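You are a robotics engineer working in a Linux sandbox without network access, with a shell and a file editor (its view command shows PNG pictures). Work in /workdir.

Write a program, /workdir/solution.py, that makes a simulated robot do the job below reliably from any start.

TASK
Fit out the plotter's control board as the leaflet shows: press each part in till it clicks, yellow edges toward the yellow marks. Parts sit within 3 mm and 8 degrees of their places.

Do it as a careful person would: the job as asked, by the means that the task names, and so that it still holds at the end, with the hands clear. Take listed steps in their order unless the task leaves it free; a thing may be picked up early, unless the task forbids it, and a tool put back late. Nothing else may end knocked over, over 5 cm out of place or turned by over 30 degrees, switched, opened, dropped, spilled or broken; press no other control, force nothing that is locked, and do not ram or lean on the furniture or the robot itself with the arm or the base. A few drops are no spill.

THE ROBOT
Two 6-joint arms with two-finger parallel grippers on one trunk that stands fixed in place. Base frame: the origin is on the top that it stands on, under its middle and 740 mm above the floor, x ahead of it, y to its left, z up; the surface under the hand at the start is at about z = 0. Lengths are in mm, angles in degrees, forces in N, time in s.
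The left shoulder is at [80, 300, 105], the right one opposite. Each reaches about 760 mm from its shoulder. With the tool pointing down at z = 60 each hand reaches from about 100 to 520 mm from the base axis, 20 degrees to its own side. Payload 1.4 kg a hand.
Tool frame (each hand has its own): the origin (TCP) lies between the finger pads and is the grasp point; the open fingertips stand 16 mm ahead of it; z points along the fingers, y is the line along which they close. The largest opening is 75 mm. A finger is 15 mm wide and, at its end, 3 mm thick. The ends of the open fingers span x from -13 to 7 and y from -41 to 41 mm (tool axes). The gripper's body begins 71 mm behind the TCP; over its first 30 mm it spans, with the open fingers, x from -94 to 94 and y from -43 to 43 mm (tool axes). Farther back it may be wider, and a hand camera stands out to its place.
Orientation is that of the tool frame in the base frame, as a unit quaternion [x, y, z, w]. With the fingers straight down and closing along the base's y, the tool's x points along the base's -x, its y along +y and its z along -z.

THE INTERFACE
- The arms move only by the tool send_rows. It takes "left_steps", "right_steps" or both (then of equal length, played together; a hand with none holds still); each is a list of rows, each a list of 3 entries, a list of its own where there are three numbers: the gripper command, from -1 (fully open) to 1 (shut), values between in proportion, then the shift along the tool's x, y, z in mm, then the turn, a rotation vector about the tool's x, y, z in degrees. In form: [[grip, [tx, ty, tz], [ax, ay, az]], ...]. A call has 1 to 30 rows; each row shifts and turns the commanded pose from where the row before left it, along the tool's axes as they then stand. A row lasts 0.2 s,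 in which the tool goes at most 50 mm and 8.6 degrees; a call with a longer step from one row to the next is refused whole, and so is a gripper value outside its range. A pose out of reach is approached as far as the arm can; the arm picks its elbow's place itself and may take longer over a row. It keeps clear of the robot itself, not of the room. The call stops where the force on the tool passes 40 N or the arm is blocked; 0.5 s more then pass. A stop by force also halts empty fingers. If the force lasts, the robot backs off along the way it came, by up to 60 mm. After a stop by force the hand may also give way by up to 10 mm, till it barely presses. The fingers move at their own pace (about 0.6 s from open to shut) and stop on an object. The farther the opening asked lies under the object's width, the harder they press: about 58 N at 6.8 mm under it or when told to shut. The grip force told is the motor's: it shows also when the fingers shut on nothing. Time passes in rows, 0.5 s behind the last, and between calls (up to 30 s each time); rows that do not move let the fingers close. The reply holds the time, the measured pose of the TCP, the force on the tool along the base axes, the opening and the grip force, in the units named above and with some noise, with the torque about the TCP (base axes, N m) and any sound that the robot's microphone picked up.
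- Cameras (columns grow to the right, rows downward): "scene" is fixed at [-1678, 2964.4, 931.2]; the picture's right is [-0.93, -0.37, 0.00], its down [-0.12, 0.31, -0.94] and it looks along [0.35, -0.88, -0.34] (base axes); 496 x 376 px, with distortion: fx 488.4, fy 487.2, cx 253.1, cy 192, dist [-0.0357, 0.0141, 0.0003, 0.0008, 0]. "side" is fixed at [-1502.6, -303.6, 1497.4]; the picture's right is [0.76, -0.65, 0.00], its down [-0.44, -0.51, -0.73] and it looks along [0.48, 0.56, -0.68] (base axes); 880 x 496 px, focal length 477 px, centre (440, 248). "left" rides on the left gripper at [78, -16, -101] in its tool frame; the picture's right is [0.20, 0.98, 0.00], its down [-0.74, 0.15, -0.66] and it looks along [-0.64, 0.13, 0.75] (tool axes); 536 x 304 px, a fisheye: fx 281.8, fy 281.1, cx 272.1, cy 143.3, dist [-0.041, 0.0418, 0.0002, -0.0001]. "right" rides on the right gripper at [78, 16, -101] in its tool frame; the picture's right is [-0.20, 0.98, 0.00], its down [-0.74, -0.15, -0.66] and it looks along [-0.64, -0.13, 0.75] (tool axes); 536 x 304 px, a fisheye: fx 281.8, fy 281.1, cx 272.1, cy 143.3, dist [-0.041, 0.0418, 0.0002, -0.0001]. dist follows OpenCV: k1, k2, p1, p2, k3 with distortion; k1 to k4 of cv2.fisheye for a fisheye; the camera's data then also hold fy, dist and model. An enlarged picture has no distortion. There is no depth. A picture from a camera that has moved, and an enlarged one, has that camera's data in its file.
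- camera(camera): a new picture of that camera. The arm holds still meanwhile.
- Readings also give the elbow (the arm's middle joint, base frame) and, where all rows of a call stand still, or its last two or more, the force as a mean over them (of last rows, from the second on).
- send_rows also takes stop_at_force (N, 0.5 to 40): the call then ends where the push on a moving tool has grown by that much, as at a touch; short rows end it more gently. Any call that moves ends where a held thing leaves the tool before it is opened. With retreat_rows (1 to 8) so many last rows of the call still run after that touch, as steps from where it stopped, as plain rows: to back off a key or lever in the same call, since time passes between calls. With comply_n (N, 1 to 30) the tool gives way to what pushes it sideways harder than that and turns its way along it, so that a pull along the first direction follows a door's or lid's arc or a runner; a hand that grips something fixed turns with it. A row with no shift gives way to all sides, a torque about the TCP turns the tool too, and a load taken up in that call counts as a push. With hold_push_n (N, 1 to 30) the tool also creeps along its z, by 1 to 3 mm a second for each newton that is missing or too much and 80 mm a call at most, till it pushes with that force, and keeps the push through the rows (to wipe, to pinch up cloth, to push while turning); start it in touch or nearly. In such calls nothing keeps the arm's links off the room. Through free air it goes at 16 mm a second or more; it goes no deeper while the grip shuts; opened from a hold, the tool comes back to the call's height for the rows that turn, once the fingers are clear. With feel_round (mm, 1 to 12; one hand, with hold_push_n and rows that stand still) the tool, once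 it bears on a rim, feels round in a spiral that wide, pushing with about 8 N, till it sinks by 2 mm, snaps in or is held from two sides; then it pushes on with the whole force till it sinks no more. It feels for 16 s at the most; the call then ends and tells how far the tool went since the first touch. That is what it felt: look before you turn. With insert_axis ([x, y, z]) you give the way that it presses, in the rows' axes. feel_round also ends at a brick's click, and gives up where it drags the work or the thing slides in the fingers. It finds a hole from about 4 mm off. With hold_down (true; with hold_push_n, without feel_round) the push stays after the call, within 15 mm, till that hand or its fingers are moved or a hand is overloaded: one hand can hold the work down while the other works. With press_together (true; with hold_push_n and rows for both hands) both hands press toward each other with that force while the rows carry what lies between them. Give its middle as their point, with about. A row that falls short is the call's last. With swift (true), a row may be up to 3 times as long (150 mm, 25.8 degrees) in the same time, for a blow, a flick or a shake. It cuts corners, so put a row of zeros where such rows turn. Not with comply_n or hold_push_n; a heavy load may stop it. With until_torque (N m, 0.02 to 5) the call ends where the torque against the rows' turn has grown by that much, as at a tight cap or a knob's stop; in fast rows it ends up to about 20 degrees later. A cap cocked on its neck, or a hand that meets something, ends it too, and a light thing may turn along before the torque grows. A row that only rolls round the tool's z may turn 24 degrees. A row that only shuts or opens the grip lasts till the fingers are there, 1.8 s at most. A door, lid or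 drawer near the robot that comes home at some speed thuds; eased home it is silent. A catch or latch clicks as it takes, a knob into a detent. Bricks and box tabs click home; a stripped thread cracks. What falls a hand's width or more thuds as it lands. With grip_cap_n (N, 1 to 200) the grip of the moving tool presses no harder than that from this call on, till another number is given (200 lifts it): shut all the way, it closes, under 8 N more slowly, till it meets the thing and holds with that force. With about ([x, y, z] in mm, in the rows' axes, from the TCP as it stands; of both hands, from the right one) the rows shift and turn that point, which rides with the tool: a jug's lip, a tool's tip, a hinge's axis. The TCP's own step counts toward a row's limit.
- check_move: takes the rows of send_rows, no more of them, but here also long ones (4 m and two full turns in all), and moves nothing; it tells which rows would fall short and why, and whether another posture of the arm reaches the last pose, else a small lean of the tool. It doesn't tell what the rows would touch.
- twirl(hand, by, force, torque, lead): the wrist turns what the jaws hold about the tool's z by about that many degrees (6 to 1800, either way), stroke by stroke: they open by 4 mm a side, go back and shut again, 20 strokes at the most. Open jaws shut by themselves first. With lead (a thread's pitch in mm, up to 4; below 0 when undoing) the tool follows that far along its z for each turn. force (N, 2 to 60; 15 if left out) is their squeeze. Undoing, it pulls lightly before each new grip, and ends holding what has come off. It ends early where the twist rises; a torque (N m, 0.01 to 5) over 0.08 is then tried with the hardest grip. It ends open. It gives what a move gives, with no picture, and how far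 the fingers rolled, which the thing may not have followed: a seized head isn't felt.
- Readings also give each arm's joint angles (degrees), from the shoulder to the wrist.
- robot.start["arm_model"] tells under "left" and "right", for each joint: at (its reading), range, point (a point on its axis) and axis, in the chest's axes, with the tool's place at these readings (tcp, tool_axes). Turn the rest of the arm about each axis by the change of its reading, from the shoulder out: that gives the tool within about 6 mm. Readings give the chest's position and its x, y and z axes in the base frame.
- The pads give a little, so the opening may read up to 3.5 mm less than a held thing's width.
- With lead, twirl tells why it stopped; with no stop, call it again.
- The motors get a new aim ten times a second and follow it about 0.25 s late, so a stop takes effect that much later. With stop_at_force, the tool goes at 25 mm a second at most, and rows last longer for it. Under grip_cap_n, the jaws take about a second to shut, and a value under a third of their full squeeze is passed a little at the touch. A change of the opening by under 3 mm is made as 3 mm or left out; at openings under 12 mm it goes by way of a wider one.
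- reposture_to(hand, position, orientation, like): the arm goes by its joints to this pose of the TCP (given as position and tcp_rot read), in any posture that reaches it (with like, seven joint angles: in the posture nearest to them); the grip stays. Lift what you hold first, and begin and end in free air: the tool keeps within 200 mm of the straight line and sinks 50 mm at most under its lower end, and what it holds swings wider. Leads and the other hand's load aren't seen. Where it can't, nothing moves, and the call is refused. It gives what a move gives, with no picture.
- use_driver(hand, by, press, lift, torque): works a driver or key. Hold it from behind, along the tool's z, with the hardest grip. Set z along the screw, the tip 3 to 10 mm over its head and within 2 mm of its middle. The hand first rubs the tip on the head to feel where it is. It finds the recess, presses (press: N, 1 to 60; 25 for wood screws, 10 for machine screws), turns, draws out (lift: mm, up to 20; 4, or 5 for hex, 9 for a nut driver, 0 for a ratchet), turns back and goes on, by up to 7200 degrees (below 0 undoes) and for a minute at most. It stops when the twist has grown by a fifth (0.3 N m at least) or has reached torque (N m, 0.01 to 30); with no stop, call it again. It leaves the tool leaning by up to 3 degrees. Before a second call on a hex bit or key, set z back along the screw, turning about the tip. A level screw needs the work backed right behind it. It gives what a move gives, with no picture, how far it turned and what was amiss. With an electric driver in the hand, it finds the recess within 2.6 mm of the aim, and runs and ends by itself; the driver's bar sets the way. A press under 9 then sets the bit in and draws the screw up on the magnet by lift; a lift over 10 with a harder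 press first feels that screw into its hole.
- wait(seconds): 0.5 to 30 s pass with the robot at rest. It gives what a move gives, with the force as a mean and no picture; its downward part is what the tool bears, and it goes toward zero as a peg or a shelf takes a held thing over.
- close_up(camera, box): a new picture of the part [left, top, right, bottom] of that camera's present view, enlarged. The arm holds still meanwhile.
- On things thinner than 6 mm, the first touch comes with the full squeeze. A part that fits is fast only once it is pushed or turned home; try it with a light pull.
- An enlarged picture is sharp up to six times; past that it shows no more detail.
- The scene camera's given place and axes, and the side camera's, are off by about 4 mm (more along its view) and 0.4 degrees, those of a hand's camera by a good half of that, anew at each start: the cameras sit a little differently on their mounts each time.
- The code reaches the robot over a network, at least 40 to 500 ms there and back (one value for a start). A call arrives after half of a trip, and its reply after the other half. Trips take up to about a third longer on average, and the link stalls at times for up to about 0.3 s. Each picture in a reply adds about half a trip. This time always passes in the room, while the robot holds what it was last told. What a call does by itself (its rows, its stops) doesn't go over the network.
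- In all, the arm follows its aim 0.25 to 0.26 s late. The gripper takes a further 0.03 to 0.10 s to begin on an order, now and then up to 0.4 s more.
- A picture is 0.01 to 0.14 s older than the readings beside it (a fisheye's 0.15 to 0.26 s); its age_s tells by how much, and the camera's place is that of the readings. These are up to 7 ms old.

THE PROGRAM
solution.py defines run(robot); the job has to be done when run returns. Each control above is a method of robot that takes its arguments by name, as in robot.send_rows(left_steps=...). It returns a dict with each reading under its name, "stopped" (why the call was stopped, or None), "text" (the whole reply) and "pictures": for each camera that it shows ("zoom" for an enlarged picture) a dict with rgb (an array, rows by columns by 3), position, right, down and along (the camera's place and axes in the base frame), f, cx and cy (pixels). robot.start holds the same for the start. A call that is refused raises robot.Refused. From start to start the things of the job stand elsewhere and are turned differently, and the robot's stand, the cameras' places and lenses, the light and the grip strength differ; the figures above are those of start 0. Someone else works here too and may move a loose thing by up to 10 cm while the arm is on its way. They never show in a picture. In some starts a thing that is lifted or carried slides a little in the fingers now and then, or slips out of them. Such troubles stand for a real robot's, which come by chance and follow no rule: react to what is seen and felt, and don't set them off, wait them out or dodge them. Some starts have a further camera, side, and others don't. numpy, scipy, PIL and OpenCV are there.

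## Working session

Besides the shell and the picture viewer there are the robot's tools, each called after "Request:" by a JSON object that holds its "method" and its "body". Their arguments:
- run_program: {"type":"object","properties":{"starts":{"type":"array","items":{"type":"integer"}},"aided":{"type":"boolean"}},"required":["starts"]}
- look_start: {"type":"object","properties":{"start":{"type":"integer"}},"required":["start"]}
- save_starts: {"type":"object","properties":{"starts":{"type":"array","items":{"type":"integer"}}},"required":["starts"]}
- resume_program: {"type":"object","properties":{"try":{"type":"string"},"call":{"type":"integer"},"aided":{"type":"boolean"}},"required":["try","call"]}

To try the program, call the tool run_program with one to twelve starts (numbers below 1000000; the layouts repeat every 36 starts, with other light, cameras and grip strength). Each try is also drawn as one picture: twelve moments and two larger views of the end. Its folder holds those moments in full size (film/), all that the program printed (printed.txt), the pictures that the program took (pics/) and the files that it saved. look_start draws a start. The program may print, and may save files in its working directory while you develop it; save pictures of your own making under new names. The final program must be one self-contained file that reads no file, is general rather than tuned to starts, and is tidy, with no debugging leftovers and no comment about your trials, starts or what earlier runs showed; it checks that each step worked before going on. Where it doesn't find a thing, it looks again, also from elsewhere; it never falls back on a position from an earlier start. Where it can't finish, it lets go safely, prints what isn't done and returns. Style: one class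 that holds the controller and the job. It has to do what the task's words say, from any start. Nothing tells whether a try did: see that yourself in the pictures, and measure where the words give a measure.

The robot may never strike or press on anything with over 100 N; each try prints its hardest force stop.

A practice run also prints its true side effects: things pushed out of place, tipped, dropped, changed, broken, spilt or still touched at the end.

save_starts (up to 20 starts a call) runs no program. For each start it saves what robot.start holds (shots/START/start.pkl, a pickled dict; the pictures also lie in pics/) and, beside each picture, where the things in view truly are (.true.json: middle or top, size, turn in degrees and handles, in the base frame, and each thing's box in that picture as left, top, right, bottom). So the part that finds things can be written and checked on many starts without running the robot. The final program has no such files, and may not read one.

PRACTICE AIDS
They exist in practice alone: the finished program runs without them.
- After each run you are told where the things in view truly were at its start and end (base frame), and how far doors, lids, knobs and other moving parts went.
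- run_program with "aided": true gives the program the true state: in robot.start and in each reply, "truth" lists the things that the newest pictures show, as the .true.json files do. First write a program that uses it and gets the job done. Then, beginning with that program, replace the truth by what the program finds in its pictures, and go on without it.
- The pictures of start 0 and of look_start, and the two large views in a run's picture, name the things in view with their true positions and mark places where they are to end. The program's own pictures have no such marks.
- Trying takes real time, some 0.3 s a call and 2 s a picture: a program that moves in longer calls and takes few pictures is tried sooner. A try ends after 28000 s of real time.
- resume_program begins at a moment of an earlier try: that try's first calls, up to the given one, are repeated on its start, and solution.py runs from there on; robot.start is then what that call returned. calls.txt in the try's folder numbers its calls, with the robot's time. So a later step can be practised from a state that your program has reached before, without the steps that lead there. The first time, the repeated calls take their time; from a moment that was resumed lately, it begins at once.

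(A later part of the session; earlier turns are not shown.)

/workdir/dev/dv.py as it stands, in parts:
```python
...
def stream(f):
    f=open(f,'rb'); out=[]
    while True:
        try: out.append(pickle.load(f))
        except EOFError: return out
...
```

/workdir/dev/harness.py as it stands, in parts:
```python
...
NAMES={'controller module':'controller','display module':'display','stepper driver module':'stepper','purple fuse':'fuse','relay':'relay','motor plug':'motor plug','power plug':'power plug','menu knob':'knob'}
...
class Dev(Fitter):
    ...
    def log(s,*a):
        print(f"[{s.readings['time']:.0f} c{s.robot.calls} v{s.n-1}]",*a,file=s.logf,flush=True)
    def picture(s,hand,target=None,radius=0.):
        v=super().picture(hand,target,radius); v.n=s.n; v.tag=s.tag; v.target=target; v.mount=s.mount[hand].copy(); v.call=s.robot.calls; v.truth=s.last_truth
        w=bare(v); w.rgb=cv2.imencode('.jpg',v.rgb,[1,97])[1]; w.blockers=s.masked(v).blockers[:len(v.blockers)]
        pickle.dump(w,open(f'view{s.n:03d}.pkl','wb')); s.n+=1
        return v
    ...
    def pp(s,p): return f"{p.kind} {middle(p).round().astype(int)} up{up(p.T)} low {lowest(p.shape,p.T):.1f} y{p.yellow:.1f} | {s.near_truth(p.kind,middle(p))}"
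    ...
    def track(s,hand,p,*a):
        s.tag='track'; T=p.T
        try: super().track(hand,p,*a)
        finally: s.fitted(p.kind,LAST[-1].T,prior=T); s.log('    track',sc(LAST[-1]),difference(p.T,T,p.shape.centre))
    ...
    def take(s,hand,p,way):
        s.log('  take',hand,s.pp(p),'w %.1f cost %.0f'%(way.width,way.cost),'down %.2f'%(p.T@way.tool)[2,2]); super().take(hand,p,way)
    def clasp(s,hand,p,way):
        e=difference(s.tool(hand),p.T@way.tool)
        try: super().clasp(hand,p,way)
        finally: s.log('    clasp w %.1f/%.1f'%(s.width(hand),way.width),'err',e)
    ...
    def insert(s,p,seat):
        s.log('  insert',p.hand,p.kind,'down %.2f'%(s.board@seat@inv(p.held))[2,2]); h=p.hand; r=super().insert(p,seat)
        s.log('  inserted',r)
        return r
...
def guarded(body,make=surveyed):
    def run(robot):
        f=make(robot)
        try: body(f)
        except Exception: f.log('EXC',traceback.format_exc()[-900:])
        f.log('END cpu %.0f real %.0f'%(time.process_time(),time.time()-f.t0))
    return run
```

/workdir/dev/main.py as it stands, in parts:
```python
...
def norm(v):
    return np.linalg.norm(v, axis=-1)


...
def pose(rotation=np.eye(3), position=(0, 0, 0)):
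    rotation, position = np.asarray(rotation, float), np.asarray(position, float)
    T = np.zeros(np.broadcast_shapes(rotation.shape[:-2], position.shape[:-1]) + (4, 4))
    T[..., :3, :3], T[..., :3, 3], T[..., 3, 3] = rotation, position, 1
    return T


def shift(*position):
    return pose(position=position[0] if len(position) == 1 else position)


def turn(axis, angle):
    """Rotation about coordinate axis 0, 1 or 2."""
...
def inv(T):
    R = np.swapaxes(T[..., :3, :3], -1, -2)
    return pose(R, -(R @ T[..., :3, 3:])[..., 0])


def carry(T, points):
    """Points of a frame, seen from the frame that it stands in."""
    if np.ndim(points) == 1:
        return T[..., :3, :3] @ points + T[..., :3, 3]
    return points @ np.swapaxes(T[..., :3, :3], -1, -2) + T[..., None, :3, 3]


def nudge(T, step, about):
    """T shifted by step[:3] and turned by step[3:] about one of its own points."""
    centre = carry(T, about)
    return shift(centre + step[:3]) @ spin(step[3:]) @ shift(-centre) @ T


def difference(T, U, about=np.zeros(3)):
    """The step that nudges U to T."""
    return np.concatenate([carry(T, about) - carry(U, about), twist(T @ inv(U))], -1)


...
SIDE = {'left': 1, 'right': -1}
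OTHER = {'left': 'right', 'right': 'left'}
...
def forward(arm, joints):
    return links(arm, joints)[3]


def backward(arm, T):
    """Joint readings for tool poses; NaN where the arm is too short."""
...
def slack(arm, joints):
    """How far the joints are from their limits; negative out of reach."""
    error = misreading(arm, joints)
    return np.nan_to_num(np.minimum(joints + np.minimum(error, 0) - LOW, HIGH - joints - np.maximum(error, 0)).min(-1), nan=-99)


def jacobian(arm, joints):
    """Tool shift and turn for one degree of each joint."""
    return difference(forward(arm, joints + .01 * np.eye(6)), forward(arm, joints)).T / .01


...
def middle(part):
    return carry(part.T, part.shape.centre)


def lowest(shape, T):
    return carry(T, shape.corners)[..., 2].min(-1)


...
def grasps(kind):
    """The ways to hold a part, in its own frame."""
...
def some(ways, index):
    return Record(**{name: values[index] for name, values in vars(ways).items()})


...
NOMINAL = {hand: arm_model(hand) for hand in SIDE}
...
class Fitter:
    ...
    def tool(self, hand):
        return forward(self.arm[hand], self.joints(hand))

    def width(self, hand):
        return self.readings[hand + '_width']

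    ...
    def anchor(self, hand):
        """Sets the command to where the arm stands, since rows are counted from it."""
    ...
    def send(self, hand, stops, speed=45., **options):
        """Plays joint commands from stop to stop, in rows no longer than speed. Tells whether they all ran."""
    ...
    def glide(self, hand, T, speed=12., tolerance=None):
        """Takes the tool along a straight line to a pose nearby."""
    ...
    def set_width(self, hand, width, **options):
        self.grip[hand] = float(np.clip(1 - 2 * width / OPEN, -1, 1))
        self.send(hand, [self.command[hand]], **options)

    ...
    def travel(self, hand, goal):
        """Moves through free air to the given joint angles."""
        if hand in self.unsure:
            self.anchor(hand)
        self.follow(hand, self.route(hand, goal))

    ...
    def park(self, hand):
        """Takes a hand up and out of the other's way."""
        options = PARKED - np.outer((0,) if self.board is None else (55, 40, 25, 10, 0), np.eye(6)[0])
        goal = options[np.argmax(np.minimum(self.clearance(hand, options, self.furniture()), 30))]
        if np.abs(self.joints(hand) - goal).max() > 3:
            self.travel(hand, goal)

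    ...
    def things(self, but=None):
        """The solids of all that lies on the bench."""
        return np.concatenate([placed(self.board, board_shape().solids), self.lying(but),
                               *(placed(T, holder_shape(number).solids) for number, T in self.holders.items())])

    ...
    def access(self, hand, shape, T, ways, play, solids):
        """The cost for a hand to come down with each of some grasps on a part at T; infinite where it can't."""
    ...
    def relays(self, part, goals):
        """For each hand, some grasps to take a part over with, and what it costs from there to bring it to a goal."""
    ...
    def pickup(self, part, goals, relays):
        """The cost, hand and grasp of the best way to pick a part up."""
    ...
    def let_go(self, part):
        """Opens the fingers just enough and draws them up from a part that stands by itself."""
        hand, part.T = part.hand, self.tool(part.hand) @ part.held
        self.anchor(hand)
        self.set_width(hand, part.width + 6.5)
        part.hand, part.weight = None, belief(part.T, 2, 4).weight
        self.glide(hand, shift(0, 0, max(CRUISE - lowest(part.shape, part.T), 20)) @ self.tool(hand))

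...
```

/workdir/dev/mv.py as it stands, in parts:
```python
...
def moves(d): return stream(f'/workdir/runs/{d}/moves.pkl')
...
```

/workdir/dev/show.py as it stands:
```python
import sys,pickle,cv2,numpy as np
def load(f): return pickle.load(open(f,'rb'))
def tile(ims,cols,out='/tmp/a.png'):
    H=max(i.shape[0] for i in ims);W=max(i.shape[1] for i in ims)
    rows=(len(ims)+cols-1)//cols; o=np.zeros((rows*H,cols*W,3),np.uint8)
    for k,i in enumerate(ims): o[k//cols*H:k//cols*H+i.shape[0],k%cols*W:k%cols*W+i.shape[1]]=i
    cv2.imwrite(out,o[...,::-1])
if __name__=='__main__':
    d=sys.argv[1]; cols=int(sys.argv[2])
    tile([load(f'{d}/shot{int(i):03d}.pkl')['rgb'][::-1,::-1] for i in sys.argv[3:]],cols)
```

Request:
{"method": "run_program", "body": {"starts": [1,2,3,5], "aided": true}}

```text
start 1: the program ran to its end; ended at 43 s after 31 calls; force stops 0; side effects: none; picture: runs/029_start1/film.png
truly, at the start (base frame, mm): controller module middle [377.0, -157.0, 20.0], turned 37.0 degrees; display module middle [581.0, -356.0, 8.0], turned -18.0 degrees; stepper driver module middle [335.0, 318.0, 13.0], turned 119.0 degrees; stepper driver module middle [453.0, -13.0, 13.0], turned 110.0 degrees; purple fuse middle [464.0, 87.0, 2.0], turned -132.0 degrees; relay middle [164.0, -177.0, 8.0], turned -11.0 degrees; motor plug middle [453.0, -233.0, 7.0], turned 147.0 degrees; motor plug middle [434.0, -309.0, 7.0], turned -78.0 degrees; motor plug middle [485.0, -485.0, 7.0], turned -6.0 degrees; power plug middle [329.0, -244.0, 11.0], turned 88.0 degrees; menu knob middle [480.0, -129.0, 9.0], turned 80.0 degrees; parts holder middle [315.0, -390.0, 8.0], turned -90.0 degrees; parts holder middle [315.0, 150.0, 8.0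], turned -90.0 degrees; leaflet middle [647.0, -30.0, 133.0], turned -93.0 degrees
truly, at the end (base frame, mm): controller module middle [378.0, -157.0, 20.0], turned 37.0 degrees; display module middle [581.0, -356.0, 8.0], turned -18.0 degrees; stepper driver module middle [335.0, 318.0, 13.0], turned 119.0 degrees; stepper driver module middle [453.0, -13.0, 13.0], turned 110.0 degrees; purple fuse middle [464.0, 87.0, 2.0], turned -132.0 degrees; relay middle [164.0, -177.0, 8.0], turned -11.0 degrees; motor plug middle [453.0, -233.0, 7.0], turned 147.0 degrees; motor plug middle [434.0, -309.0, 7.0], turned -78.0 degrees; motor plug middle [485.0, -485.0, 7.0], turned -6.0 degrees; power plug middle [329.0, -244.0, 11.0], turned 88.0 degrees; menu knob middle [480.0, -129.0, 9.0], turned 80.0 degrees; parts holder middle [315.0, -390.0, 8.0], turned -90.0 degrees; parts holder middle [315.0, 150.0, 8.0], turned -90.0 degrees

start 2: the program ran to its end; ended at 69 s after 44 calls; force stops 0; side effects: none; picture: runs/029_start2/film.png
truly, at the start (base frame, mm): controller module middle [156.0, -64.0, 9.0], turned 172.0 degrees; display module middle [455.0, -63.0, 8.0], turned 164.0 degrees; stepper driver module middle [301.0, -53.0, 23.0], turned 70.0 degrees; stepper driver module middle [314.0, 342.0, 13.0], turned -81.0 degrees; purple fuse middle [430.0, 100.0, 2.0], turned -128.0 degrees; relay middle [229.0, -254.0, 15.0], turned 82.0 degrees; motor plug middle [314.0, -8.0, 21.0], turned 119.0 degrees; motor plug middle [432.0, -257.0, 7.0], turned 29.0 degrees; motor plug middle [432.0, -355.0, 7.0], turned 60.0 degrees; power plug middle [369.0, -248.0, 6.0], turned 58.0 degrees; menu knob middle [346.0, -443.0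, 9.0], turned -78.0 degrees; parts holder middle [315.0, 200.0, 8.0], turned -90.0 degrees; parts holder middle [231.0, -336.0, 8.0], turned -98.0 degrees; leaflet middle [642.0, -92.0, 133.0], turned -93.0 degrees
truly, at the end (base frame, mm): controller module middle [156.0, -64.0, 9.0], turned 172.0 degrees; display module middle [455.0, -63.0, 8.0], turned 164.0 degrees; stepper driver module middle [198.0, 43.0, 13.0], turned -26.0 degrees; stepper driver module middle [301.0, -53.0, 23.0], turned 70.0 degrees; stepper driver module middle [314.0, 342.0, 13.0], turned -81.0 degrees; purple fuse middle [430.0, 100.0, 2.0], turned -128.0 degrees; relay middle [229.0, -254.0, 15.0], turned 82.0 degrees; motor plug middle [314.0, -8.0, 21.0], turned 119.0 degrees; motor plug middle [432.0, -355.0, 7.0], turned 60.0 degrees; power plug middle [369.0, -248.0, 6.0], turned 58.0 degrees; menu knob middle [346.0, -443.0, 9.0], turned -78.0 degrees; parts holder middle [315.0, 200.0, 8.0], turned -90.0 degrees; parts holder middle [231.0, -336.0, 8.0], turned -98.0 degrees; leaflet middle [642.0, -92.0, 133.0], turned -93.0 degrees

start 3: the program ran to its end; ended at 46 s after 36 calls; force stops 1, the hardest at 45 N; side effects: none; picture: runs/029_start3/film.png
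truly, at the start (base frame, mm): controller module middle [293.0, 189.0, 9.0], turned 95.0 degrees; display module middle [349.0, -134.0, 8.0], turned -106.0 degrees; stepper driver module middle [344.0, 160.0, 11.0], turned 89.0 degrees; stepper driver module middle [437.0, 378.0, 13.0], turned 147.0 degrees; relay middle [398.0, -153.0, 8.0], turned 11.0 degrees; motor plug middle [413.0, -331.0, 7.0], turned 6.0 degrees; motor plug middle [307.0, -62.0, 21.0], turned 27.0 degrees; motor plug middle [462.0, -158.0, 7.0], turned 176.0 degrees; power plug middle [445.0, 37.0, 6.0], turned -70.0 degrees; menu knob middle [462.0, 129.0, 9.0], turned 111.0 degrees; parts holder middle [315.0, 300.0, 8.0], turned -90.0 degrees; parts holder middle [315.0, -240.0, 8.0], turned -90.0 degrees; leaflet middle [638.0, 63.0, 133.0], turned -95.0 degrees
truly, at the end (base frame, mm): controller module middle [293.0, 189.0, 9.0], turned 95.0 degrees; display module middle [349.0, -134.0, 8.0], turned -106.0 degrees; stepper driver module middle [344.0, 160.0, 11.0], turned 89.0 degrees; stepper driver module middle [437.0, 378.0, 13.0], turned 147.0 degrees; relay middle [398.0, -153.0, 8.0], turned 11.0 degrees; motor plug middle [413.0, -331.0, 7.0], turned 6.0 degrees; motor plug middle [307.0, -62.0, 21.0], turned 27.0 degrees; motor plug middle [462.0, -158.0, 7.0], turned 176.0 degrees; power plug middle [445.0, 37.0, 6.0], turned -70.0 degrees; menu knob middle [462.0, 129.0, 9.0], turned 111.0 degrees; parts holder middle [315.0, 300.0, 8.0], turned -90.0 degrees; parts holder middle [315.0, -240.0, 8.0], turned -90.0 degrees

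start 5: the program ran to its end; ended at 46 s after 35 calls; force stops 1, the hardest at 42 N; side effects: none; picture: runs/029_start5/film.png
truly, at the start (base frame, mm): controller module middle [395.0, 66.0, 19.0], turned 166.0 degrees; display module middle [188.0, -157.0, 8.0], turned 156.0 degrees; stepper driver module middle [454.0, -83.0, 13.0], turned 42.0 degrees; stepper driver module middle [488.0, -67.0, 13.0], turned -80.0 degrees; purple fuse middle [487.0, -93.0, 2.0], turned 160.0 degrees; relay middle [426.0, -236.0, 8.0], turned -165.0 degrees; motor plug middle [348.0, -316.0, 7.0], turned -133.0 degrees; motor plug middle [353.0, -168.0, 21.0], turned -120.0 degrees; motor plug middle [310.0, -592.0, 7.0], turned 154.0 degrees; power plug middle [496.0, -265.0, 6.0], turned 42.0 degrees; menu knob middle [491.0, -413.0, 9.0], turned 157.0 degrees; parts holder middle [315.0, -440.0, 8.0], turned -90.0 degrees; parts holder middle [377.0, 128.0, 8.0], turned -61.0 degrees; leaflet middle [638.0, -139.0, 133.0], turned -85.0 degrees
truly, at the end (base frame, mm): controller module middle [395.0, 66.0, 19.0], turned 166.0 degrees; display module middle [188.0, -157.0, 8.0], turned 156.0 degrees; stepper driver module middle [454.0, -83.0, 13.0], turned 42.0 degrees; stepper driver module middle [488.0, -67.0, 13.0], turned -80.0 degrees; purple fuse middle [487.0, -93.0, 2.0], turned 160.0 degrees; relay middle [426.0, -236.0, 8.0], turned -165.0 degrees; motor plug middle [348.0, -316.0, 7.0], turned -133.0 degrees; motor plug middle [354.0, -168.0, 21.0], turned -119.0 degrees; motor plug middle [310.0, -592.0, 7.0], turned 154.0 degrees; power plug middle [496.0, -265.0, 6.0], turned 42.0 degrees; menu knob middle [491.0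, -413.0, 9.0], turned 157.0 degrees; parts holder middle [315.0, -440.0, 8.0], turned -90.0 degrees; parts holder middle [377.0, 128.0, 8.0], turned -61.0 degrees
```

```bash
cd /workdir && for n in 1 2 3 5; do echo == $n; cut -c1-230 runs/029_start$n/log.txt; done
```

```text
== 1
[7 c4 v-1] PART controller [ 388 -159   21] up[-0. -0.  1.] low 12.1 y3.0 | d[11 -2  1] tilt 0 yaw 37.0 [39.1 53.1  4.6] right 11.5 36.777769005879435 [-0.6  0.8 -0. ]
[12 c7 v0]     track fit 0.71 col 0.73 yel 61 sh 1.00 n421 [-1.6 -0.8 -0.9 -0.3 -0.4  0.1]
[14 c9 v1]     track fit 0.72 col 0.70 yel 62 sh 1.00 n418 [ 0.7 -0.6  0.2 -0.5  0.3 -0.1]
[22 c15 v1]     clasp w 10.8/11.5 err [-0.4  1.7 -0.2  0.2  0.2  0.1]
[24 c17 v2] twist [0, 0, 0, 0, 0, 15] moved [0.3 0.2 0.5 0.5 0.4 9. ] F [3.0, 0.2, -0.2] w 12.0 [([377.0, -157.0, 20.0], 37.0, 0)]
[26 c19 v3] twist [0, 0, 0, 0, 0, -15] moved [ -1.   -1.6   0.1  -0.7   0.2 -10.8] F [-3.8, -2.2, -1.7] w 12.3 [([377.0, -157.0, 20.0], 37.0, 0)]
[28 c21 v4] twist [0, 0, 0, 0, 0, 0] moved [-0.3 -0.2  0.4 -0.2  0.4 -0.1] F [3.1, 0.8, -0.2] w 10.8 [([377.0, -157.0, 20.0], 37.0, 0)]
[30 c22 v4] slide [np.float64(20.0), np.float64(0.0), np.float64(0.0), 0, 0, 0] moved [ 1.8 -1.8 -0.  -0.5  3.5 -0.2] F [-7.9, -2.4, -2.4] w 10.8 
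[31 c24 v5] slide [np.float64(45.0), np.float64(0.0), np.float64(0.0), 0, 0, 0] moved [ 3.3 -1.6 -0.1 -1.2  9.  -0.3] F [-13.0, -1.7, -3.2] w 10.8 [([378.0, -157.0, 20.0], 37.0, 0)]
[33 c25 v5] slide [np.float64(0.0), np.float64(0.0), np.float64(0.0), 0, 0, 0] moved [ 0.1 -0.1  0.5  0.5  0.5  0.1] F [4.4, 1.3, 0.3] w 10.8 
[35 c26 v5] pull [0, 0, 20, 0, 0, 0] moved [-0.8 -0.9  1.5  0.4  0.8  0.2] F [-7.7, -4.5, -13.9] w 10.8 
[35 c27 v5]   >> stopped in row 2 (right hand): the held thing left the tool
[36 c27 v5] pull [0, 0, 35, 0, 0, 0] moved [ 2.3  1.2 37.1  1.  -0.5  0.1] F [0.7, -0.8, -0.4] w 0.0 
[43 c31 v5] END cpu 2 real 33
== 2
[8 c4 v-1] PART motor plug [310 -10  22] up[ 0. -0.  1.] low 9.9 y3.0 | d[-4 -2  1] tilt 0 yaw 119.0 [-63.  -11.2   5.4] left 22.0 11.72625755074988 [ 0.5 -0.9 -0. ]
[16 c7 v0]     track fit 0.73 col 0.36 yel -39 sh 1.00 n393 [ 0.9  0.1  0.3 -0.4 -0.4 -0.3]
[18 c9 v1]     track fit 0.76 col 0.68 yel 102 sh 1.00 n372 [ 0.3 -0.2 -0.4 -0.1 -0.2 -0.1]
[27 c15 v1]     clasp w 21.5/22.0 err [ 0.2 -0.2 -0.2 -0.1 -0.  -0.1]
[28 c17 v2] twist [0, 0, 0, 0, 0, 15] moved [-0.3  0.3 -0.2  0.8 -0.2  9.3] F [-0.4, 5.1, -0.9] w 22.6 [([314.0, -8.0, 21.0], 119.0, 0)]
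[31 c19 v3] twist [0, 0, 0, 0, 0, -15] moved [ 0.9  0.2 -0.2 -0.9 -0.5 -9.3] F [1.2, -4.4, 1.1] w 22.9 [([314.0, -8.0, 21.0], 119.0, 0)]
[33 c21 v4] twist [0, 0, 0, 0, 0, 0] moved [ 0.3  0.6 -0.5 -0.4 -0.2 -0.9] F [-1.2, 2.8, 0.2] w 21.5 [([314.0, -8.0, 21.0], 119.0, 0)]
[35 c22 v4] slide [np.float64(-0.0), np.float64(20.0), np.float64(-0.0), 0, 0, 0] moved [ 1.7  3.2 -0.3 -2.2 -1.4 -0.7] F [2.4, -8.2, 0.1] w 21.5 
[36 c24 v5] slide [np.float64(-0.0), np.float64(45.0), np.float64(-0.0), 0, 0, 0] moved [ 1.6  4.8 -0.3 -7.4 -1.6 -1.5] F [0.4, -11.7, 0.2] w 22.6 [([314.0, -8.0, 21.0], 119.0, 0)]
[39 c25 v5] slide [np.float64(-0.0), np.float64(0.0), np.float64(-0.0), 0, 0, 0] moved [ 0.2  0.5  0.5 -1.2  0.2  0.2] F [-0.9, 3.6, -0.4] w 21.5 
[40 c26 v5] pull [0, 0, 20, 0, 0, 0] moved [0.4 1.6 1.8 0.1 1.  0.2] F [-2.3, 5.9, -8.7] w 21.5 
[42 c27 v5] pull [0, 0, 35, 0, 0, 0] moved [0.7 1.5 2.5 1.3 1.7 0.4] F [-1.3, 5.2, -14.4] w 21.5 
[43 c29 v6] pull [0, 0, 50, 0, 0, 0] moved [0.9 1.7 3.4 2.1 2.3 0.3] F [-2.4, 8.8, -21.2] w 21.5 [([314.0, -8.0, 21.0], 119.0, 0)]
[45 c31 v7] pull [0, 0, 60, 0, 0, 0] moved [1.1 1.7 4.1 2.5 3.1 0.3] F [-2.2, 8.5, -24.9] w 21.5 [([314.0, -8.0, 21.0], 119.0, 0)]
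[47 c33 v8] pull [0, 0, 70, 0, 0, 0] moved [1.4 2.  4.7 3.1 3.7 0.2] F [-1.7, 7.9, -29.1] w 21.5 [([314.0, -8.0, 21.0], 119.0, 0)]
[49 c35 v9] pull [0, 0, 80, 0, 0, 0] moved [1.9 2.  5.5 3.9 4.6 0.3] F [-1.7, 7.2, -32.4] w 21.8 [([314.0, -8.0, 21.0], 119.0, 0)]
[60 c39 v9] PART stepper [298 -55  22] up[0.1 0.  1. ] low 8.2 y3.0 | d[-3 -2 -1] tilt 0 yaw 70.0 [-17.5 -22.8   5.1] right 10.600000381469727 9.064351521961651 [0.3 0.9 0.1]
[66 c42 v10]     track fit 0.59 col 0.35 yel -1 sh 1.00 n349 [-1.7  1.   0.7 -2.6  0.6  0.5]
[68 c44 v11]     track fit 0.49 col -0.30 yel -57 sh 0.98 n250 [ 0.  0.  0. -0. -0.  0.]
[68 c44 v11] EXC Traceback (most recent call last):
  File "/workdir/dev/harness.py", line 124, in run
    try: body(f)
         ~~~~^^^
  File "solution.py", line 11, in body
    f.track(h,p,2,1); f.glide(h,shift(0,0,14)@p.T@way.tool); f.track(h,p,.7,.4); f.glide(h,p.T@way.tool,5,.5); f.clasp(h,p,way)
                                                             ~~~~~~~^^^^^^^^^^^
  File "/workdir/dev/harness.py", line 74, in track
    try: super().track(hand,p,*a)
         ~~~~~~~~~~~~~^^^^^^^^^^^
  File "/workdir/dev/main.py", line 1617, in track
    raise Setback('the part is not where it was')
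main.Setback: the part is not where it was

[68 c44 v11] END cpu 4 real 56
== 3
[7 c4 v-1] PART motor plug [308 -58  23] up[ 0. -0.  1.] low 10.5 y3.0 | d[1 4 2] tilt 0 yaw 27.0 [ 92.4 -19.4   6. ] right 13.100000381469727 8.6452023259318 [-0.5  0.9 -0. ]
[12 c7 v0]     track fit 0.75 col 0.86 yel 63 sh 1.00 n276 [-0.6 -1.6 -1.1  1.4  1.1 -0.2]
[15 c9 v1]     track fit 0.67 col 0.83 yel 60 sh 1.00 n280 [ 0.5 -1.  -0.4  0.3  0.1 -0.1]
[21 c14 v1]     clasp w 11.9/13.1 err [-0.1  0.1  0.3 -0.1 -0.1 -0.1]
[22 c16 v2] twist [0, 0, 0, 0, 0, 15] moved [ 0.   0.6 -0.1  0.4  0.4  6.8] F [-2.2, 1.8, 0.3] w 13.1 [([307.0, -62.0, 21.0], 27.0, 0)]
[24 c18 v3] twist [0, 0, 0, 0, 0, -15] moved [ 1.7 -0.6  0.3 -0.8 -1.  -7. ] F [0.1, -3.4, -0.8] w 13.3 [([307.0, -62.0, 21.0], 27.0, 0)]
[26 c20 v4] twist [0, 0, 0, 0, 0, 0] moved [ 0.8 -0.6  0.3 -0.8 -0.3 -0.7] F [0.7, 1.3, -0.1] w 12.1 [([307.0, -62.0, 21.0], 27.0, 0)]
[27 c21 v4] slide [np.float64(0.0), np.float64(-20.0), np.float64(0.0), 0, 0, 0] moved [ 1.5 -2.3  0.2  2.  -0.6  0.2] F [1.3, 8.7, -0.1] w 12.1 
[29 c23 v5] slide [np.float64(0.0), np.float64(-45.0), np.float64(0.0), 0, 0, 0] moved [ 1.  -4.3 -0.2  6.4 -0.7  0.6] F [0.9, 15.0, 0.3] w 12.6 [([307.0, -62.0, 21.0], 27.0, 0)]
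[31 c24 v5] slide [np.float64(0.0), np.float64(-0.0), np.float64(0.0), 0, 0, 0] moved [-0.4  0.3  0.1  0.5 -0.2  0.4] F [-1.9, -3.6, -0.1] w 11.9 
[32 c25 v5] pull [0, 0, 20, 0, 0, 0] moved [-0.9 -0.1  0.7 -0.5  0.6  0.2] F [-1.6, -3.9, -8.6] w 11.9 
[33 c26 v5] pull [0, 0, 35, 0, 0, 0] moved [-0.6 -1.2  1.3 -1.5  1.6  0.1] F [-3.8, -3.8, -18.3] w 11.9 
[35 c28 v6] pull [0, 0, 50, 0, 0, 0] moved [-0.9 -1.2  2.  -2.2  2.3  0. ] F [-2.5, -4.2, -26.1] w 11.9 [([307.0, -62.0, 21.0], 27.0, 0)]
[36 c30 v7] pull [0, 0, 60, 0, 0, 0] moved [-0.7 -1.2  2.5 -3.   3.2 -0.2] F [-1.0, -1.7, -28.3] w 12.1 [([307.0, -62.0, 21.0], 27.0, 0)]
[36 c31 v7]   >> stopped in row 3 (right hand): the force on the tool passed its limit at 45 N (the readings are from after the stop)
[38 c32 v8] pull [0, 0, 70, 0, 0, 0] moved [ 0.4 -0.   0.8 -3.   3.2 -0.2] F [1.9, -0.3, 0.3] w 12.1 [([307.0, -62.0, 21.0], 27.0, 0)]
[45 c36 v8] END cpu 2 real 38
== 5
[7 c4 v-1] PART motor plug [ 353 -166   22] up[ 0. -0.  1.] low 9.7 y3.0 | d[0 2 1] tilt 0 yaw -120.0 [-4.  27.1  5. ] right 13.100000381469727 8.352600376097849 [-0.9  0.5  0. ]
[12 c7 v0]     track fit 0.66 col 0.69 yel 59 sh 1.00 n322 [ 0.4 -3.3 -2.  -0.2 -1.8  0.1]
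[14 c9 v1]     track fit 0.57 col 0.58 yel 67 sh 1.00 n353 [ 0.1 -0.7 -0.4  0.2  0.4 -0.2]
[22 c15 v1]     clasp w 12.0/13.1 err [ 0.2  0.4 -0.1  0.   0.1  0.1]
[23 c17 v2] twist [0, 0, 0, 0, 0, 15] moved [0.  0.6 0.2 1.  0.3 7.4] F [-2.3, 2.5, -1.4] w 13.5 [([354.0, -168.0, 21.0], -120.0, 0)]
[26 c19 v3] twist [0, 0, 0, 0, 0, -15] moved [ 1.  -0.6  0.2 -0.6 -0.2 -7. ] F [5.3, -1.8, 0.3] w 13.7 [([354.0, -168.0, 21.0], -119.0, 0)]
[27 c21 v4] twist [0, 0, 0, 0, 0, 0] moved [ 0.8 -0.6  0.1 -0.4 -0.2 -0.4] F [2.2, 0.9, 0.0] w 12.0 [([354.0, -168.0, 21.0], -120.0, 0)]
[29 c22 v4] slide [np.float64(20.0), np.float64(0.0), np.float64(0.0), 0, 0, 0] moved [ 1.7 -0.8  0.2 -0.5  2.7  0.3] F [-8.8, -0.6, 0.2] w 12.0 
[31 c24 v5] slide [np.float64(45.0), np.float64(0.0), np.float64(0.0), 0, 0, 0] moved [ 2.9 -1.2 -0.3 -1.3  7.8  0.7] F [-12.6, 1.5, -0.2] w 12.5 [([354.0, -168.0, 21.0], -119.0, 0)]
[33 c25 v5] slide [np.float64(0.0), np.float64(0.0), np.float64(0.0), 0, 0, 0] moved [ 0.4  0.7 -0.1 -0.1  0.3  0.1] F [4.5, 1.2, -0.3] w 12.0 
[34 c26 v5] pull [0, 0, 20, 0, 0, 0] moved [-0.8 -0.2  0.8 -0.2  0.6  0.2] F [-0.6, -0.4, -17.5] w 12.0 
[35 c27 v5] pull [0, 0, 35, 0, 0, 0] moved [-0.7 -0.5  1.1 -0.6  1.3  0.2] F [-3.1, -2.0, -24.8] w 12.0 
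[37 c29 v6] pull [0, 0, 50, 0, 0, 0] moved [-0.8 -0.5  1.8 -1.   2.3  0.5] F [-4.3, -1.9, -34.8] w 12.0 [([354.0, -168.0, 21.0], -119.0, 0)]
[37 c30 v6]   >> stopped in row 2 (right hand): the force on the tool passed its limit at 42 N (the readings are from after the stop)
[38 c31 v7] pull [0, 0, 60, 0, 0, 0] moved [ 0.8 -0.1  0.1 -1.2  2.5  0.5] F [2.3, 0.8, 1.0] w 12.0 [([354.0, -168.0, 21.0], -119.0, 0)]
[46 c35 v7] END cpu 2 real 38
```

```bash
cd /workdir && cat > solution.py <<'E'
import sys; sys.path.insert(0,'/workdir/dev')
from harness import *
def body(f):
    for p in list(f.parts):
        loc=carry(inv(f.board),middle(p))
        if not(p.T[2,2]>.9 and abs(loc[0])<125 and abs(loc[1])<88 and lowest(p.shape,p.T)>5): continue
        ways=grasps(p.kind)
        ax=0 if p.kind=='stepper' else 1
        extra=np.where(np.abs(ways.tool[:,ax,1])>.9,0,np.inf)+np.abs(ways.tool[:,2,2]+1)*100+ways.tool[:,2,3]*2
        best=min(((c.min(),h,c.argmin()) for h in SIDE for c in [extra+ways.cost+f.access(h,p.shape,p.T,ways,6,f.things(p))]))
        if not np.isfinite(best[0]): f.log('no grasp',f.pp(p)); continue
        h=best[1]; way=some(ways,best[2]); f.log('PART',f.pp(p),loc,h,way.width,best[0],way.tool[:3,3])
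        f.park(OTHER[h]); f.set_width(h,way.width+8); f.travel(h,backward(f.arm[h],shift(0,0,50)@p.T@way.tool))
        try: f.track(h,p,2,1); f.glide(h,shift(0,0,14)@p.T@way.tool); f.track(h,p,.7,.4)
        except Setback: continue
        f.glide(h,p.T@way.tool,5,.5); f.clasp(h,p,way)
        T0=f.tool(h); C0=forward(f.arm[h],f.command[h]); pivot=carry(inv(T0)@p.T,np.array([0,0,7.]))
        def go(step,w):
            q=backward(f.arm[h],nudge(C0,np.array(step,float),pivot))
            if not slack(f.arm[h],q)>0: f.log('reach'); return False,np.zeros(6)
            ok=f.send(h,[q]*3,20)
            f.picture(h,middle(p),35); t=[(u['centre'],u['yaw'],u.get('tilt'),u['foot_top_z']) for u in f.last_truth if NAMES.get(u['name'])==p.kind and norm(u['centre']-middle(p))<50]
            d=difference(f.tool(h),T0,pivot); f.log(w,'moved',d,'F',f.readings[h+'_force'],'M',f.readings[h+'_ft_torque'],'w',f.width(h),t); return ok,d
        axis=p.T[:3,1-ax]
        for s in (1,-1):
            for a in (8,16,24,32,42):
                ok,d=go([0,0,20,*(s*a*axis)],f'rock {s*a}')
                if not ok or d[2]>12: break
            if not ok or d[2]>12: break
            go([0,0,20,0,0,0],'back')
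        f.anchor(h); f.set_width(h,way.width+8); p.hand=None; f.glide(h,shift(0,0,50)@f.tool(h)); f.park(h)
run=guarded(body)
E
```

```text
(no output)
```

Request:
{"method": "run_program", "body": {"starts": [1,2,3], "aided": true}}

```text
start 1: the program ran to its end; ended at 30 s after 23 calls; force stops 0; side effects: none; picture: runs/030_start1/film.png
truly, at the start (base frame, mm): controller module middle [377.0, -157.0, 20.0], turned 37.0 degrees; display module middle [581.0, -356.0, 8.0], turned -18.0 degrees; stepper driver module middle [335.0, 318.0, 13.0], turned 119.0 degrees; stepper driver module middle [453.0, -13.0, 13.0], turned 110.0 degrees; purple fuse middle [464.0, 87.0, 2.0], turned -132.0 degrees; relay middle [164.0, -177.0, 8.0], turned -11.0 degrees; motor plug middle [453.0, -233.0, 7.0], turned 147.0 degrees; motor plug middle [434.0, -309.0, 7.0], turned -78.0 degrees; motor plug middle [485.0, -485.0, 7.0], turned -6.0 degrees; power plug middle [329.0, -244.0, 11.0], turned 88.0 degrees; menu knob middle [480.0, -129.0, 9.0], turned 80.0 degrees; parts holder middle [315.0, -390.0, 8.0], turned -90.0 degrees; parts holder middle [315.0, 150.0, 8.0], turned -90.0 degrees; leaflet middle [647.0, -30.0, 133.0], turned -93.0 degrees
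truly, at the end (base frame, mm): controller module middle [377.0, -157.0, 20.0], turned 37.0 degrees; display module middle [581.0, -356.0, 8.0], turned -18.0 degrees; stepper driver module middle [335.0, 318.0, 13.0], turned 119.0 degrees; stepper driver module middle [453.0, -13.0, 13.0], turned 110.0 degrees; stepper driver module middle [148.0, 196.0, 13.0], turned -138.0 degrees; purple fuse middle [464.0, 87.0, 2.0], turned -132.0 degrees; relay middle [164.0, -177.0, 8.0], turned -11.0 degrees; motor plug middle [453.0, -233.0, 7.0], turned 147.0 degrees; motor plug middle [434.0, -309.0, 7.0], turned -78.0 degrees; motor plug middle [485.0, -485.0, 7.0], turned -6.0 degrees; power plug middle [329.0, -244.0, 11.0], turned 88.0 degrees; menu knob middle [480.0, -129.0, 9.0], turned 80.0 degrees; parts holder middle [315.0, -390.0, 8.0], turned -90.0 degrees; leaflet middle [647.0, -30.0, 133.0], turned -93.0 degrees; parts holder middle [315.0, 150.0, 8.0], turned -90.0 degrees

start 2: the program ran to its end; ended at 44 s after 26 calls; force stops 0; side effects: none; picture: runs/030_start2/film.png
truly, at the start (base frame, mm): controller module middle [156.0, -64.0, 9.0], turned 172.0 degrees; display module middle [455.0, -63.0, 8.0], turned 164.0 degrees; stepper driver module middle [301.0, -53.0, 23.0], turned 70.0 degrees; stepper driver module middle [314.0, 342.0, 13.0], turned -81.0 degrees; purple fuse middle [430.0, 100.0, 2.0], turned -128.0 degrees; relay middle [229.0, -254.0, 15.0], turned 82.0 degrees; motor plug middle [314.0, -8.0, 21.0], turned 119.0 degrees; motor plug middle [432.0, -257.0, 7.0], turned 29.0 degrees; motor plug middle [432.0, -355.0, 7.0], turned 60.0 degrees; power plug middle [369.0, -248.0, 6.0], turned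 58.0 degrees; menu knob middle [346.0, -443.0, 9.0], turned -78.0 degrees; parts holder middle [315.0, 200.0, 8.0], turned -90.0 degrees; parts holder middle [231.0, -336.0, 8.0], turned -98.0 degrees; leaflet middle [642.0, -92.0, 133.0], turned -93.0 degrees
truly, at the end (base frame, mm): controller module middle [156.0, -64.0, 9.0], turned 172.0 degrees; display module middle [455.0, -63.0, 8.0], turned 164.0 degrees; stepper driver module middle [198.0, 43.0, 13.0], turned -26.0 degrees; stepper driver module middle [301.0, -53.0, 23.0], turned 70.0 degrees; stepper driver module middle [314.0, 342.0, 13.0], turned -81.0 degrees; purple fuse middle [430.0, 100.0, 2.0], turned -128.0 degrees; relay middle [229.0, -254.0, 15.0], turned 82.0 degrees; motor plug middle [314.0, -8.0, 21.0], turned 119.0 degrees; motor plug middle [432.0, -355.0, 7.0], turned 60.0 degrees; power plug middle [369.0, -248.0, 6.0], turned 58.0 degrees; menu knob middle [346.0, -443.0, 9.0], turned -78.0 degrees; parts holder middle [315.0, 200.0, 8.0], turned -90.0 degrees; parts holder middle [231.0, -336.0, 8.0], turned -98.0 degrees; leaflet middle [642.0, -92.0, 133.0], turned -93.0 degrees

start 3: the program ran to its end; ended at 35 s after 26 calls; force stops 0; side effects: none; picture: runs/030_start3/film.png
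truly, at the start (base frame, mm): controller module middle [293.0, 189.0, 9.0], turned 95.0 degrees; display module middle [349.0, -134.0, 8.0], turned -106.0 degrees; stepper driver module middle [344.0, 160.0, 11.0], turned 89.0 degrees; stepper driver module middle [437.0, 378.0, 13.0], turned 147.0 degrees; relay middle [398.0, -153.0, 8.0], turned 11.0 degrees; motor plug middle [413.0, -331.0, 7.0], turned 6.0 degrees; motor plug middle [307.0, -62.0, 21.0], turned 27.0 degrees; motor plug middle [462.0, -158.0, 7.0], turned 176.0 degrees; power plug middle [445.0, 37.0, 6.0], turned -70.0 degrees; menu knob middle [462.0, 129.0, 9.0], turned 111.0 degrees; parts holder middle [315.0, 300.0, 8.0], turned -90.0 degrees; parts holder middle [315.0, -240.0, 8.0], turned -90.0 degrees; leaflet middle [638.0, 63.0, 133.0], turned -95.0 degrees
truly, at the end (base frame, mm): controller module middle [293.0, 189.0, 9.0], turned 95.0 degrees; display module middle [349.0, -134.0, 8.0], turned -106.0 degrees; stepper driver module middle [344.0, 160.0, 11.0], turned 89.0 degrees; stepper driver module middle [437.0, 378.0, 13.0], turned 147.0 degrees; relay middle [398.0, -153.0, 8.0], turned 11.0 degrees; motor plug middle [413.0, -331.0, 7.0], turned 6.0 degrees; motor plug middle [307.0, -62.0, 21.0], turned 27.0 degrees; motor plug middle [462.0, -158.0, 7.0], turned 176.0 degrees; power plug middle [445.0, 37.0, 6.0], turned -70.0 degrees; menu knob middle [462.0, 129.0, 9.0], turned 111.0 degrees; parts holder middle [315.0, 300.0, 8.0], turned -90.0 degrees; parts holder middle [315.0, -240.0, 8.0], turned -90.0 degrees
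```

```bash
cd /workdir && for n in 1 2 3; do echo == $n; cut -c1-200 runs/030_start$n/log.txt; done
```

```text
== 1
[7 c4 v-1] PART controller [ 388 -159   21] up[-0. -0.  1.] low 12.1 y3.0 | d[11 -2  1] tilt 0 yaw 37.0 [39.1 53.1  4.6] right 11.5 74.07817367613286 [-0.1  0.  29.5]
[12 c7 v0]     track fit 0.72 col 0.72 yel 59 sh 1.00 n421 [-1.5 -0.3 -0.5 -0.2 -0.4  0.1]
[14 c9 v1]     track fit 0.74 col 0.68 yel 58 sh 1.00 n402 [ 0.4 -1.  -0.2 -0.1 -0.2 -0.1]
[22 c15 v1]     clasp w 10.8/11.5 err [-3.4 -0.8 -2.5 -0.3  0.6 -0.1]
[24 c17 v2] rock 8 moved [-0.7 -1.2  1.6  4.8  5.1  0.1] F [-5.5, -1.3, -10.3] M [-0.25, -0.15, 0.03] w 10.8 [([377.0, -157.0, 20.0], 37.0, 0, [11.0, 29.0])]
[26 c19 v3] rock 16 moved [-0.9 -0.7  2.  10.9 10.4  0.1] F [-5.8, -0.3, -10.0] M [-0.18, -0.09, -0.02] w 11.1 [([377.0, -157.0, 20.0], 37.0, 0, [11.0, 29.0])]
[26 c20 v3]   >> stopped in row 3 (right hand): the held thing left the tool
[27 c21 v4] rock 24 moved [ 0.6 -0.5 22.7 19.  13.3 -0. ] F [-0.2, -0.7, 0.3] M [-0.01, -0.02, -0.01] w 0.0 [([377.0, -157.0, 20.0], 37.0, 0, [11.0, 29.0])]
[30 c23 v4] EXC Traceback (most recent call last):
  File "/workdir/dev/harness.py", line 124, in run
    try: body(f)
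         ~~~~^^^
  File "solution.py", line 31, in body
    f.anchor(h); f.set_width(h,way.width+8); p.hand=None; f.glide(h,shift(0,0,50)@f.tool(h)); f.park(h)
                                                          ~~~~~~~^^^^^^^^^^^^^^^^^^^^^^^^^^^
  File "/workdir/dev/main.py", line 1159, in glide
    raise Setback('the pose is out of reach')
main.Setback: the pose is out of reach

[30 c23 v4] END cpu 2 real 23
== 2
[8 c4 v-1] PART motor plug [310 -10  22] up[ 0. -0.  1.] low 9.9 y3.0 | d[-4 -2  1] tilt 0 yaw 119.0 [-63.  -11.2   5.4] right 13.100000381469727 65.08197321317348 [-9.  -0.2 28. ]
[14 c7 v0]     track fit 0.78 col 0.48 yel -42 sh 1.00 n317 [-0.4  1.7 -0.2 -1.1  0.4 -0.1]
[16 c9 v1]     track fit 0.75 col 0.68 yel 14 sh 1.00 n341 [-0.1  0.5 -0.2  0.3 -0.5  0. ]
[25 c15 v1]     clasp w 11.8/13.1 err [-0.7  0.5 -0.1  0.   0.1  0.1]
[27 c17 v2] rock 8 moved [-0.7 -3.   1.8 -5.8  6.7 -0.1] F [-6.0, -3.0, -10.1] M [0.46, -0.46, -0.11] w 12.9 [([314.0, -8.0, 21.0], 119.0, 0, [9.0, 33.0])]
[27 c17 v2] reach
[36 c21 v2] PART stepper [298 -55  22] up[0.1 0.  1. ] low 8.2 y3.0 | d[-3 -2 -1] tilt 0 yaw 70.0 [-17.5 -22.8   5.1] right 10.600000381469727 61.245632985990355 [ 0.   0.  27.5]
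[41 c24 v3]     track fit 0.67 col 0.37 yel -1 sh 1.00 n349 [-1.6  0.8  0.5 -3.3  0.7  0.6]
[44 c26 v4]     track fit 0.65 col -0.53 yel 0 sh 0.84 n162 [ 0.  0.  0. -0.  0. -0.]
[44 c26 v4] END cpu 4 real 31
== 3
[7 c4 v-1] PART motor plug [308 -58  23] up[ 0. -0.  1.] low 10.5 y3.0 | d[1 4 2] tilt 0 yaw 27.0 [ 92.4 -19.4   6. ] right 13.100000381469727 61.859074789181676 [-0.  -0.2 28. ]
[12 c7 v0]     track fit 0.77 col 0.87 yel 71 sh 1.00 n271 [-0.7 -1.3 -0.7  1.4  1.1 -0.2]
[14 c9 v1]     track fit 0.73 col 0.85 yel 72 sh 1.00 n276 [ 0.5 -1.  -0.1  0.2  0.3 -0.1]
[19 c12 v1]     clasp w 11.9/13.1 err [-0.1  0.4  0.  -0.2 -0.1 -0. ]
[20 c14 v2] rock 8 moved [-1.4 -0.1  1.5  4.8  3.8  0.2] F [-0.5, 5.9, -5.7] M [-0.74, -0.37, 0.07] w 12.4 [([307.0, -62.0, 21.0], 27.0, 0, [9.0, 33.0])]
[22 c16 v3] rock 16 moved [-1.4  1.3  2.4 12.   7.6  0.1] F [2.7, 6.7, -4.3] M [-0.77, -0.22, 0.07] w 13.7 [([307.0, -62.0, 21.0], 27.0, 0, [9.0, 33.0])]
[24 c18 v4] rock 24 moved [-1.9  2.1  4.1 19.8 11.4  0.1] F [2.1, 6.2, -2.8] M [-0.6, -0.17, 0.02] w 14.4 [([307.0, -62.0, 21.0], 27.0, 0, [9.0, 33.0])]
[25 c20 v5] rock 32 moved [-2.   2.   5.7 26.6 14.7 -0. ] F [-2.4, 4.2, -4.0] M [-0.49, -0.18, -0.1] w 14.9 [([307.0, -62.0, 21.0], 27.0, 0, [9.0, 33.0])]
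[25 c21 v5]   >> stopped in row 4 (right hand): the held thing left the tool
[27 c22 v6] rock 42 moved [ 1.9 -2.8 15.2 37.3 19.1 -0.6] F [-1.1, -0.8, 0.2] M [-0.05, -0.02, 0.0] w 0.0 [([307.0, -62.0, 21.0], 27.0, 0, [9.0, 33.0])]
[34 c26 v6] END cpu 2 real 28
```

```bash
cd /workdir && cat > dev/stiff.py <<'E'
from dv import *
rows=[]
for d in glob.glob('/workdir/runs/029_*')+glob.glob('/workdir/runs/030_*'):
    S=stream(d+'/moves.pkl')
    for a,b in zip(S,S[1:]):
        n,name,k,r,_=a; cmd=b[4]
        if name!='send_rows' or r['stopped'] or b[1]!='send_rows': continue
        h='left' if 'left_steps' in k else 'right'
        q=backward(NOMINAL[h],pose(Rotation.from_quat(r[h+'_tcp_rot']).as_matrix(),r[h+'_position']))
        J=jacobian(NOMINAL[h],q); W=np.r_[np.array(r[h+'_force'])/1000,np.radians(r[h+'_ft_torque'])]
        tau=-np.degrees(J.T@W)
        rows.append(np.r_[cmd[h]-q,tau])
R=np.array(rows)
for j in range(6):
    x,y=R[:,j],R[:,6+j]; k=np.abs(x)>1
    p=np.polyfit(x[k],y[k],1) if k.sum()>3 else np.polyfit(x,y,1)
    print(j,'K Nm/deg %.3f off %.2f'%tuple(p),'rms %.3f'%np.std((y-np.polyval(p,x))[k]),'max lead %.1f tau %.1f'%(np.abs(x).max(),np.abs(y).max()),k.sum())
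E
cd dev && python3 stiff.py
```

```text
0 K Nm/deg 1.130 off -0.01 rms 0.300 max lead 2.9 tau 3.2 9
1 K Nm/deg 1.483 off -0.63 rms 1.775 max lead 6.3 tau 10.9 29
2 K Nm/deg 1.580 off 0.85 rms 0.902 max lead 6.3 tau 9.6 28
3 K Nm/deg 0.086 off -0.59 rms 1.075 max lead 8.1 tau 2.6 33
4 K Nm/deg 0.161 off 0.12 rms 0.165 max lead 3.8 tau 1.0 17
5 K Nm/deg 0.161 off -0.02 rms 0.110 max lead 8.2 tau 1.4 15
```

```bash
cd /workdir/dev && cat >> stiff.py <<'E'
k=np.abs(R[:,:6]).max(1)>2.5
print(R[k][::3].round(1))
E
python3 stiff.py | tail -20
```

```text
0 K Nm/deg 1.130 off -0.01 rms 0.300 max lead 2.9 tau 3.2 9
1 K Nm/deg 1.483 off -0.63 rms 1.775 max lead 6.3 tau 10.9 29
2 K Nm/deg 1.580 off 0.85 rms 0.902 max lead 6.3 tau 9.6 28
3 K Nm/deg 0.086 off -0.59 rms 1.075 max lead 8.1 tau 2.6 33
4 K Nm/deg 0.161 off 0.12 rms 0.165 max lead 3.8 tau 1.0 17
5 K Nm/deg 0.161 off -0.02 rms 0.110 max lead 8.2 tau 1.4 15
[[ -0.2   0.3  -1.    0.   -0.3   5.5   0.2  -0.6  -1.5  -1.1  -0.2   0.7]
 [  0.6  -1.2  -2.5   3.    1.    0.4   0.8  -3.2  -3.5  -1.1   0.1  -0.3]
 [  0.7  -5.   -5.3   6.4   1.5   0.5   1.4  -9.3  -7.8  -1.2   0.3  -0.3]
 [ -0.3  -0.   -0.7   1.4   0.9   7.7  -0.4  -0.4  -0.9  -0.5   0.    1.3]
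 [  0.   -3.7  -3.7   4.6   0.2  -0.1  -0.   -6.   -5.9  -1.1   0.1   0.1]
 [  0.8  -1.1   0.3  -0.2   0.2  -5.3   1.1   0.1   0.8   0.7  -0.1  -0.7]
 [  0.3  -1.3  -3.8   3.8   0.3   0.5   0.3  -4.9  -5.1  -1.2   0.1  -0. ]
 [ -1.5   0.5  -1.8  -6.9   1.8  -1.   -2.1  -0.2  -3.   -2.1   0.5  -0.3]
 [  0.   -5.   -6.2   8.1   0.5   0.5   0.  -10.5  -9.6  -0.9  -0.2  -0. ]
 [ -1.4  -1.8  -0.3   1.2  -2.5  -1.   -1.7  -1.8  -0.3   0.9  -0.1  -0.2]]
```

```bash
cd /workdir && cat > solution.py <<'E'
import sys; sys.path.insert(0,'/workdir/dev')
from harness import *
def tr(f,h,p):
    f.picture(h,middle(p),35); return [(u['centre'],u['yaw'],u.get('tilt'),u['foot_top_z']) for u in f.last_truth if NAMES.get(u['name'])==p.kind and norm(u['centre']-middle(p))<50]
def body(f):
    for p in list(f.parts):
        loc=carry(inv(f.board),middle(p))
        if not(p.T[2,2]>.9 and abs(loc[0])<125 and abs(loc[1])<88 and lowest(p.shape,p.T)>5): continue
        ways=grasps(p.kind)
        extra=np.where(np.abs(ways.tool[:,1,1])>.9,0,np.inf)+np.abs(ways.tool[:,2,2]+1)*100+ways.tool[:,2,3]*2
        best=min(((c.min(),h,c.argmin()) for h in SIDE for c in [extra+ways.cost+f.access(h,p.shape,p.T,ways,6,f.things(p))]))
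        h=best[1]; way=some(ways,best[2]); f.log('PART',f.pp(p),loc,h,way.width,best[0],way.tool[:3,3])
        f.park(OTHER[h]); f.set_width(h,way.width+8); f.travel(h,backward(f.arm[h],shift(0,0,50)@p.T@way.tool))
        f.track(h,p,2,1); f.glide(h,shift(0,0,14)@p.T@way.tool); f.track(h,p,.7,.4)
        f.glide(h,p.T@way.tool,5,.5); f.clasp(h,p,way)
        T0=f.tool(h); C0=forward(f.arm[h],f.command[h])
        f.send(h,[backward(f.arm[h],nudge(C0,np.array([0,0,0,0,0,11.]),10*Z))]*3,20)
        for k in range(5):
            f.readings=f.robot.wait(seconds=30); f.log('twisted',difference(f.tool(h),T0,10*Z),f.readings[h+'_ft_torque'],f.width(h),tr(f,h,p))
        f.send(h,[backward(f.arm[h],C0)]*3,20)
        f.anchor(h); f.set_width(h,way.width+8); p.hand=None; f.glide(h,shift(0,0,50)@f.tool(h)); f.park(h)
    p=next(p for p in f.parts if p.kind=='controller'); goal=f.board@shift(39,50,0)@turn(2,90)
    c,h,way=f.pickup(p,goal[None],f.relays(p,goal[None])); f.take(h,p,way)
    f.travel(h,backward(f.arm[h],shift(0,0,50)@goal@inv(p.held)))
    for z in (10,2,-3,-8,-16,-30):
        f.glide(h,shift(0,0,z)@goal@inv(p.held),5); p.T=f.tool(h)@p.held; f.log('down',z,p.T[2,3],f.readings[h+'_force'],tr(f,h,p))
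    f.glide(h,shift(0,0,30)@goal@inv(p.held),5); p.T=f.tool(h)@p.held; f.log('up',p.T[2,3],f.readings[h+'_force'],tr(f,h,p))
    f.glide(h,goal@inv(p.held),5); f.let_go(p); f.log('let go',tr(f,h,p))
run=guarded(body)
E
```

```text
(no output)
```

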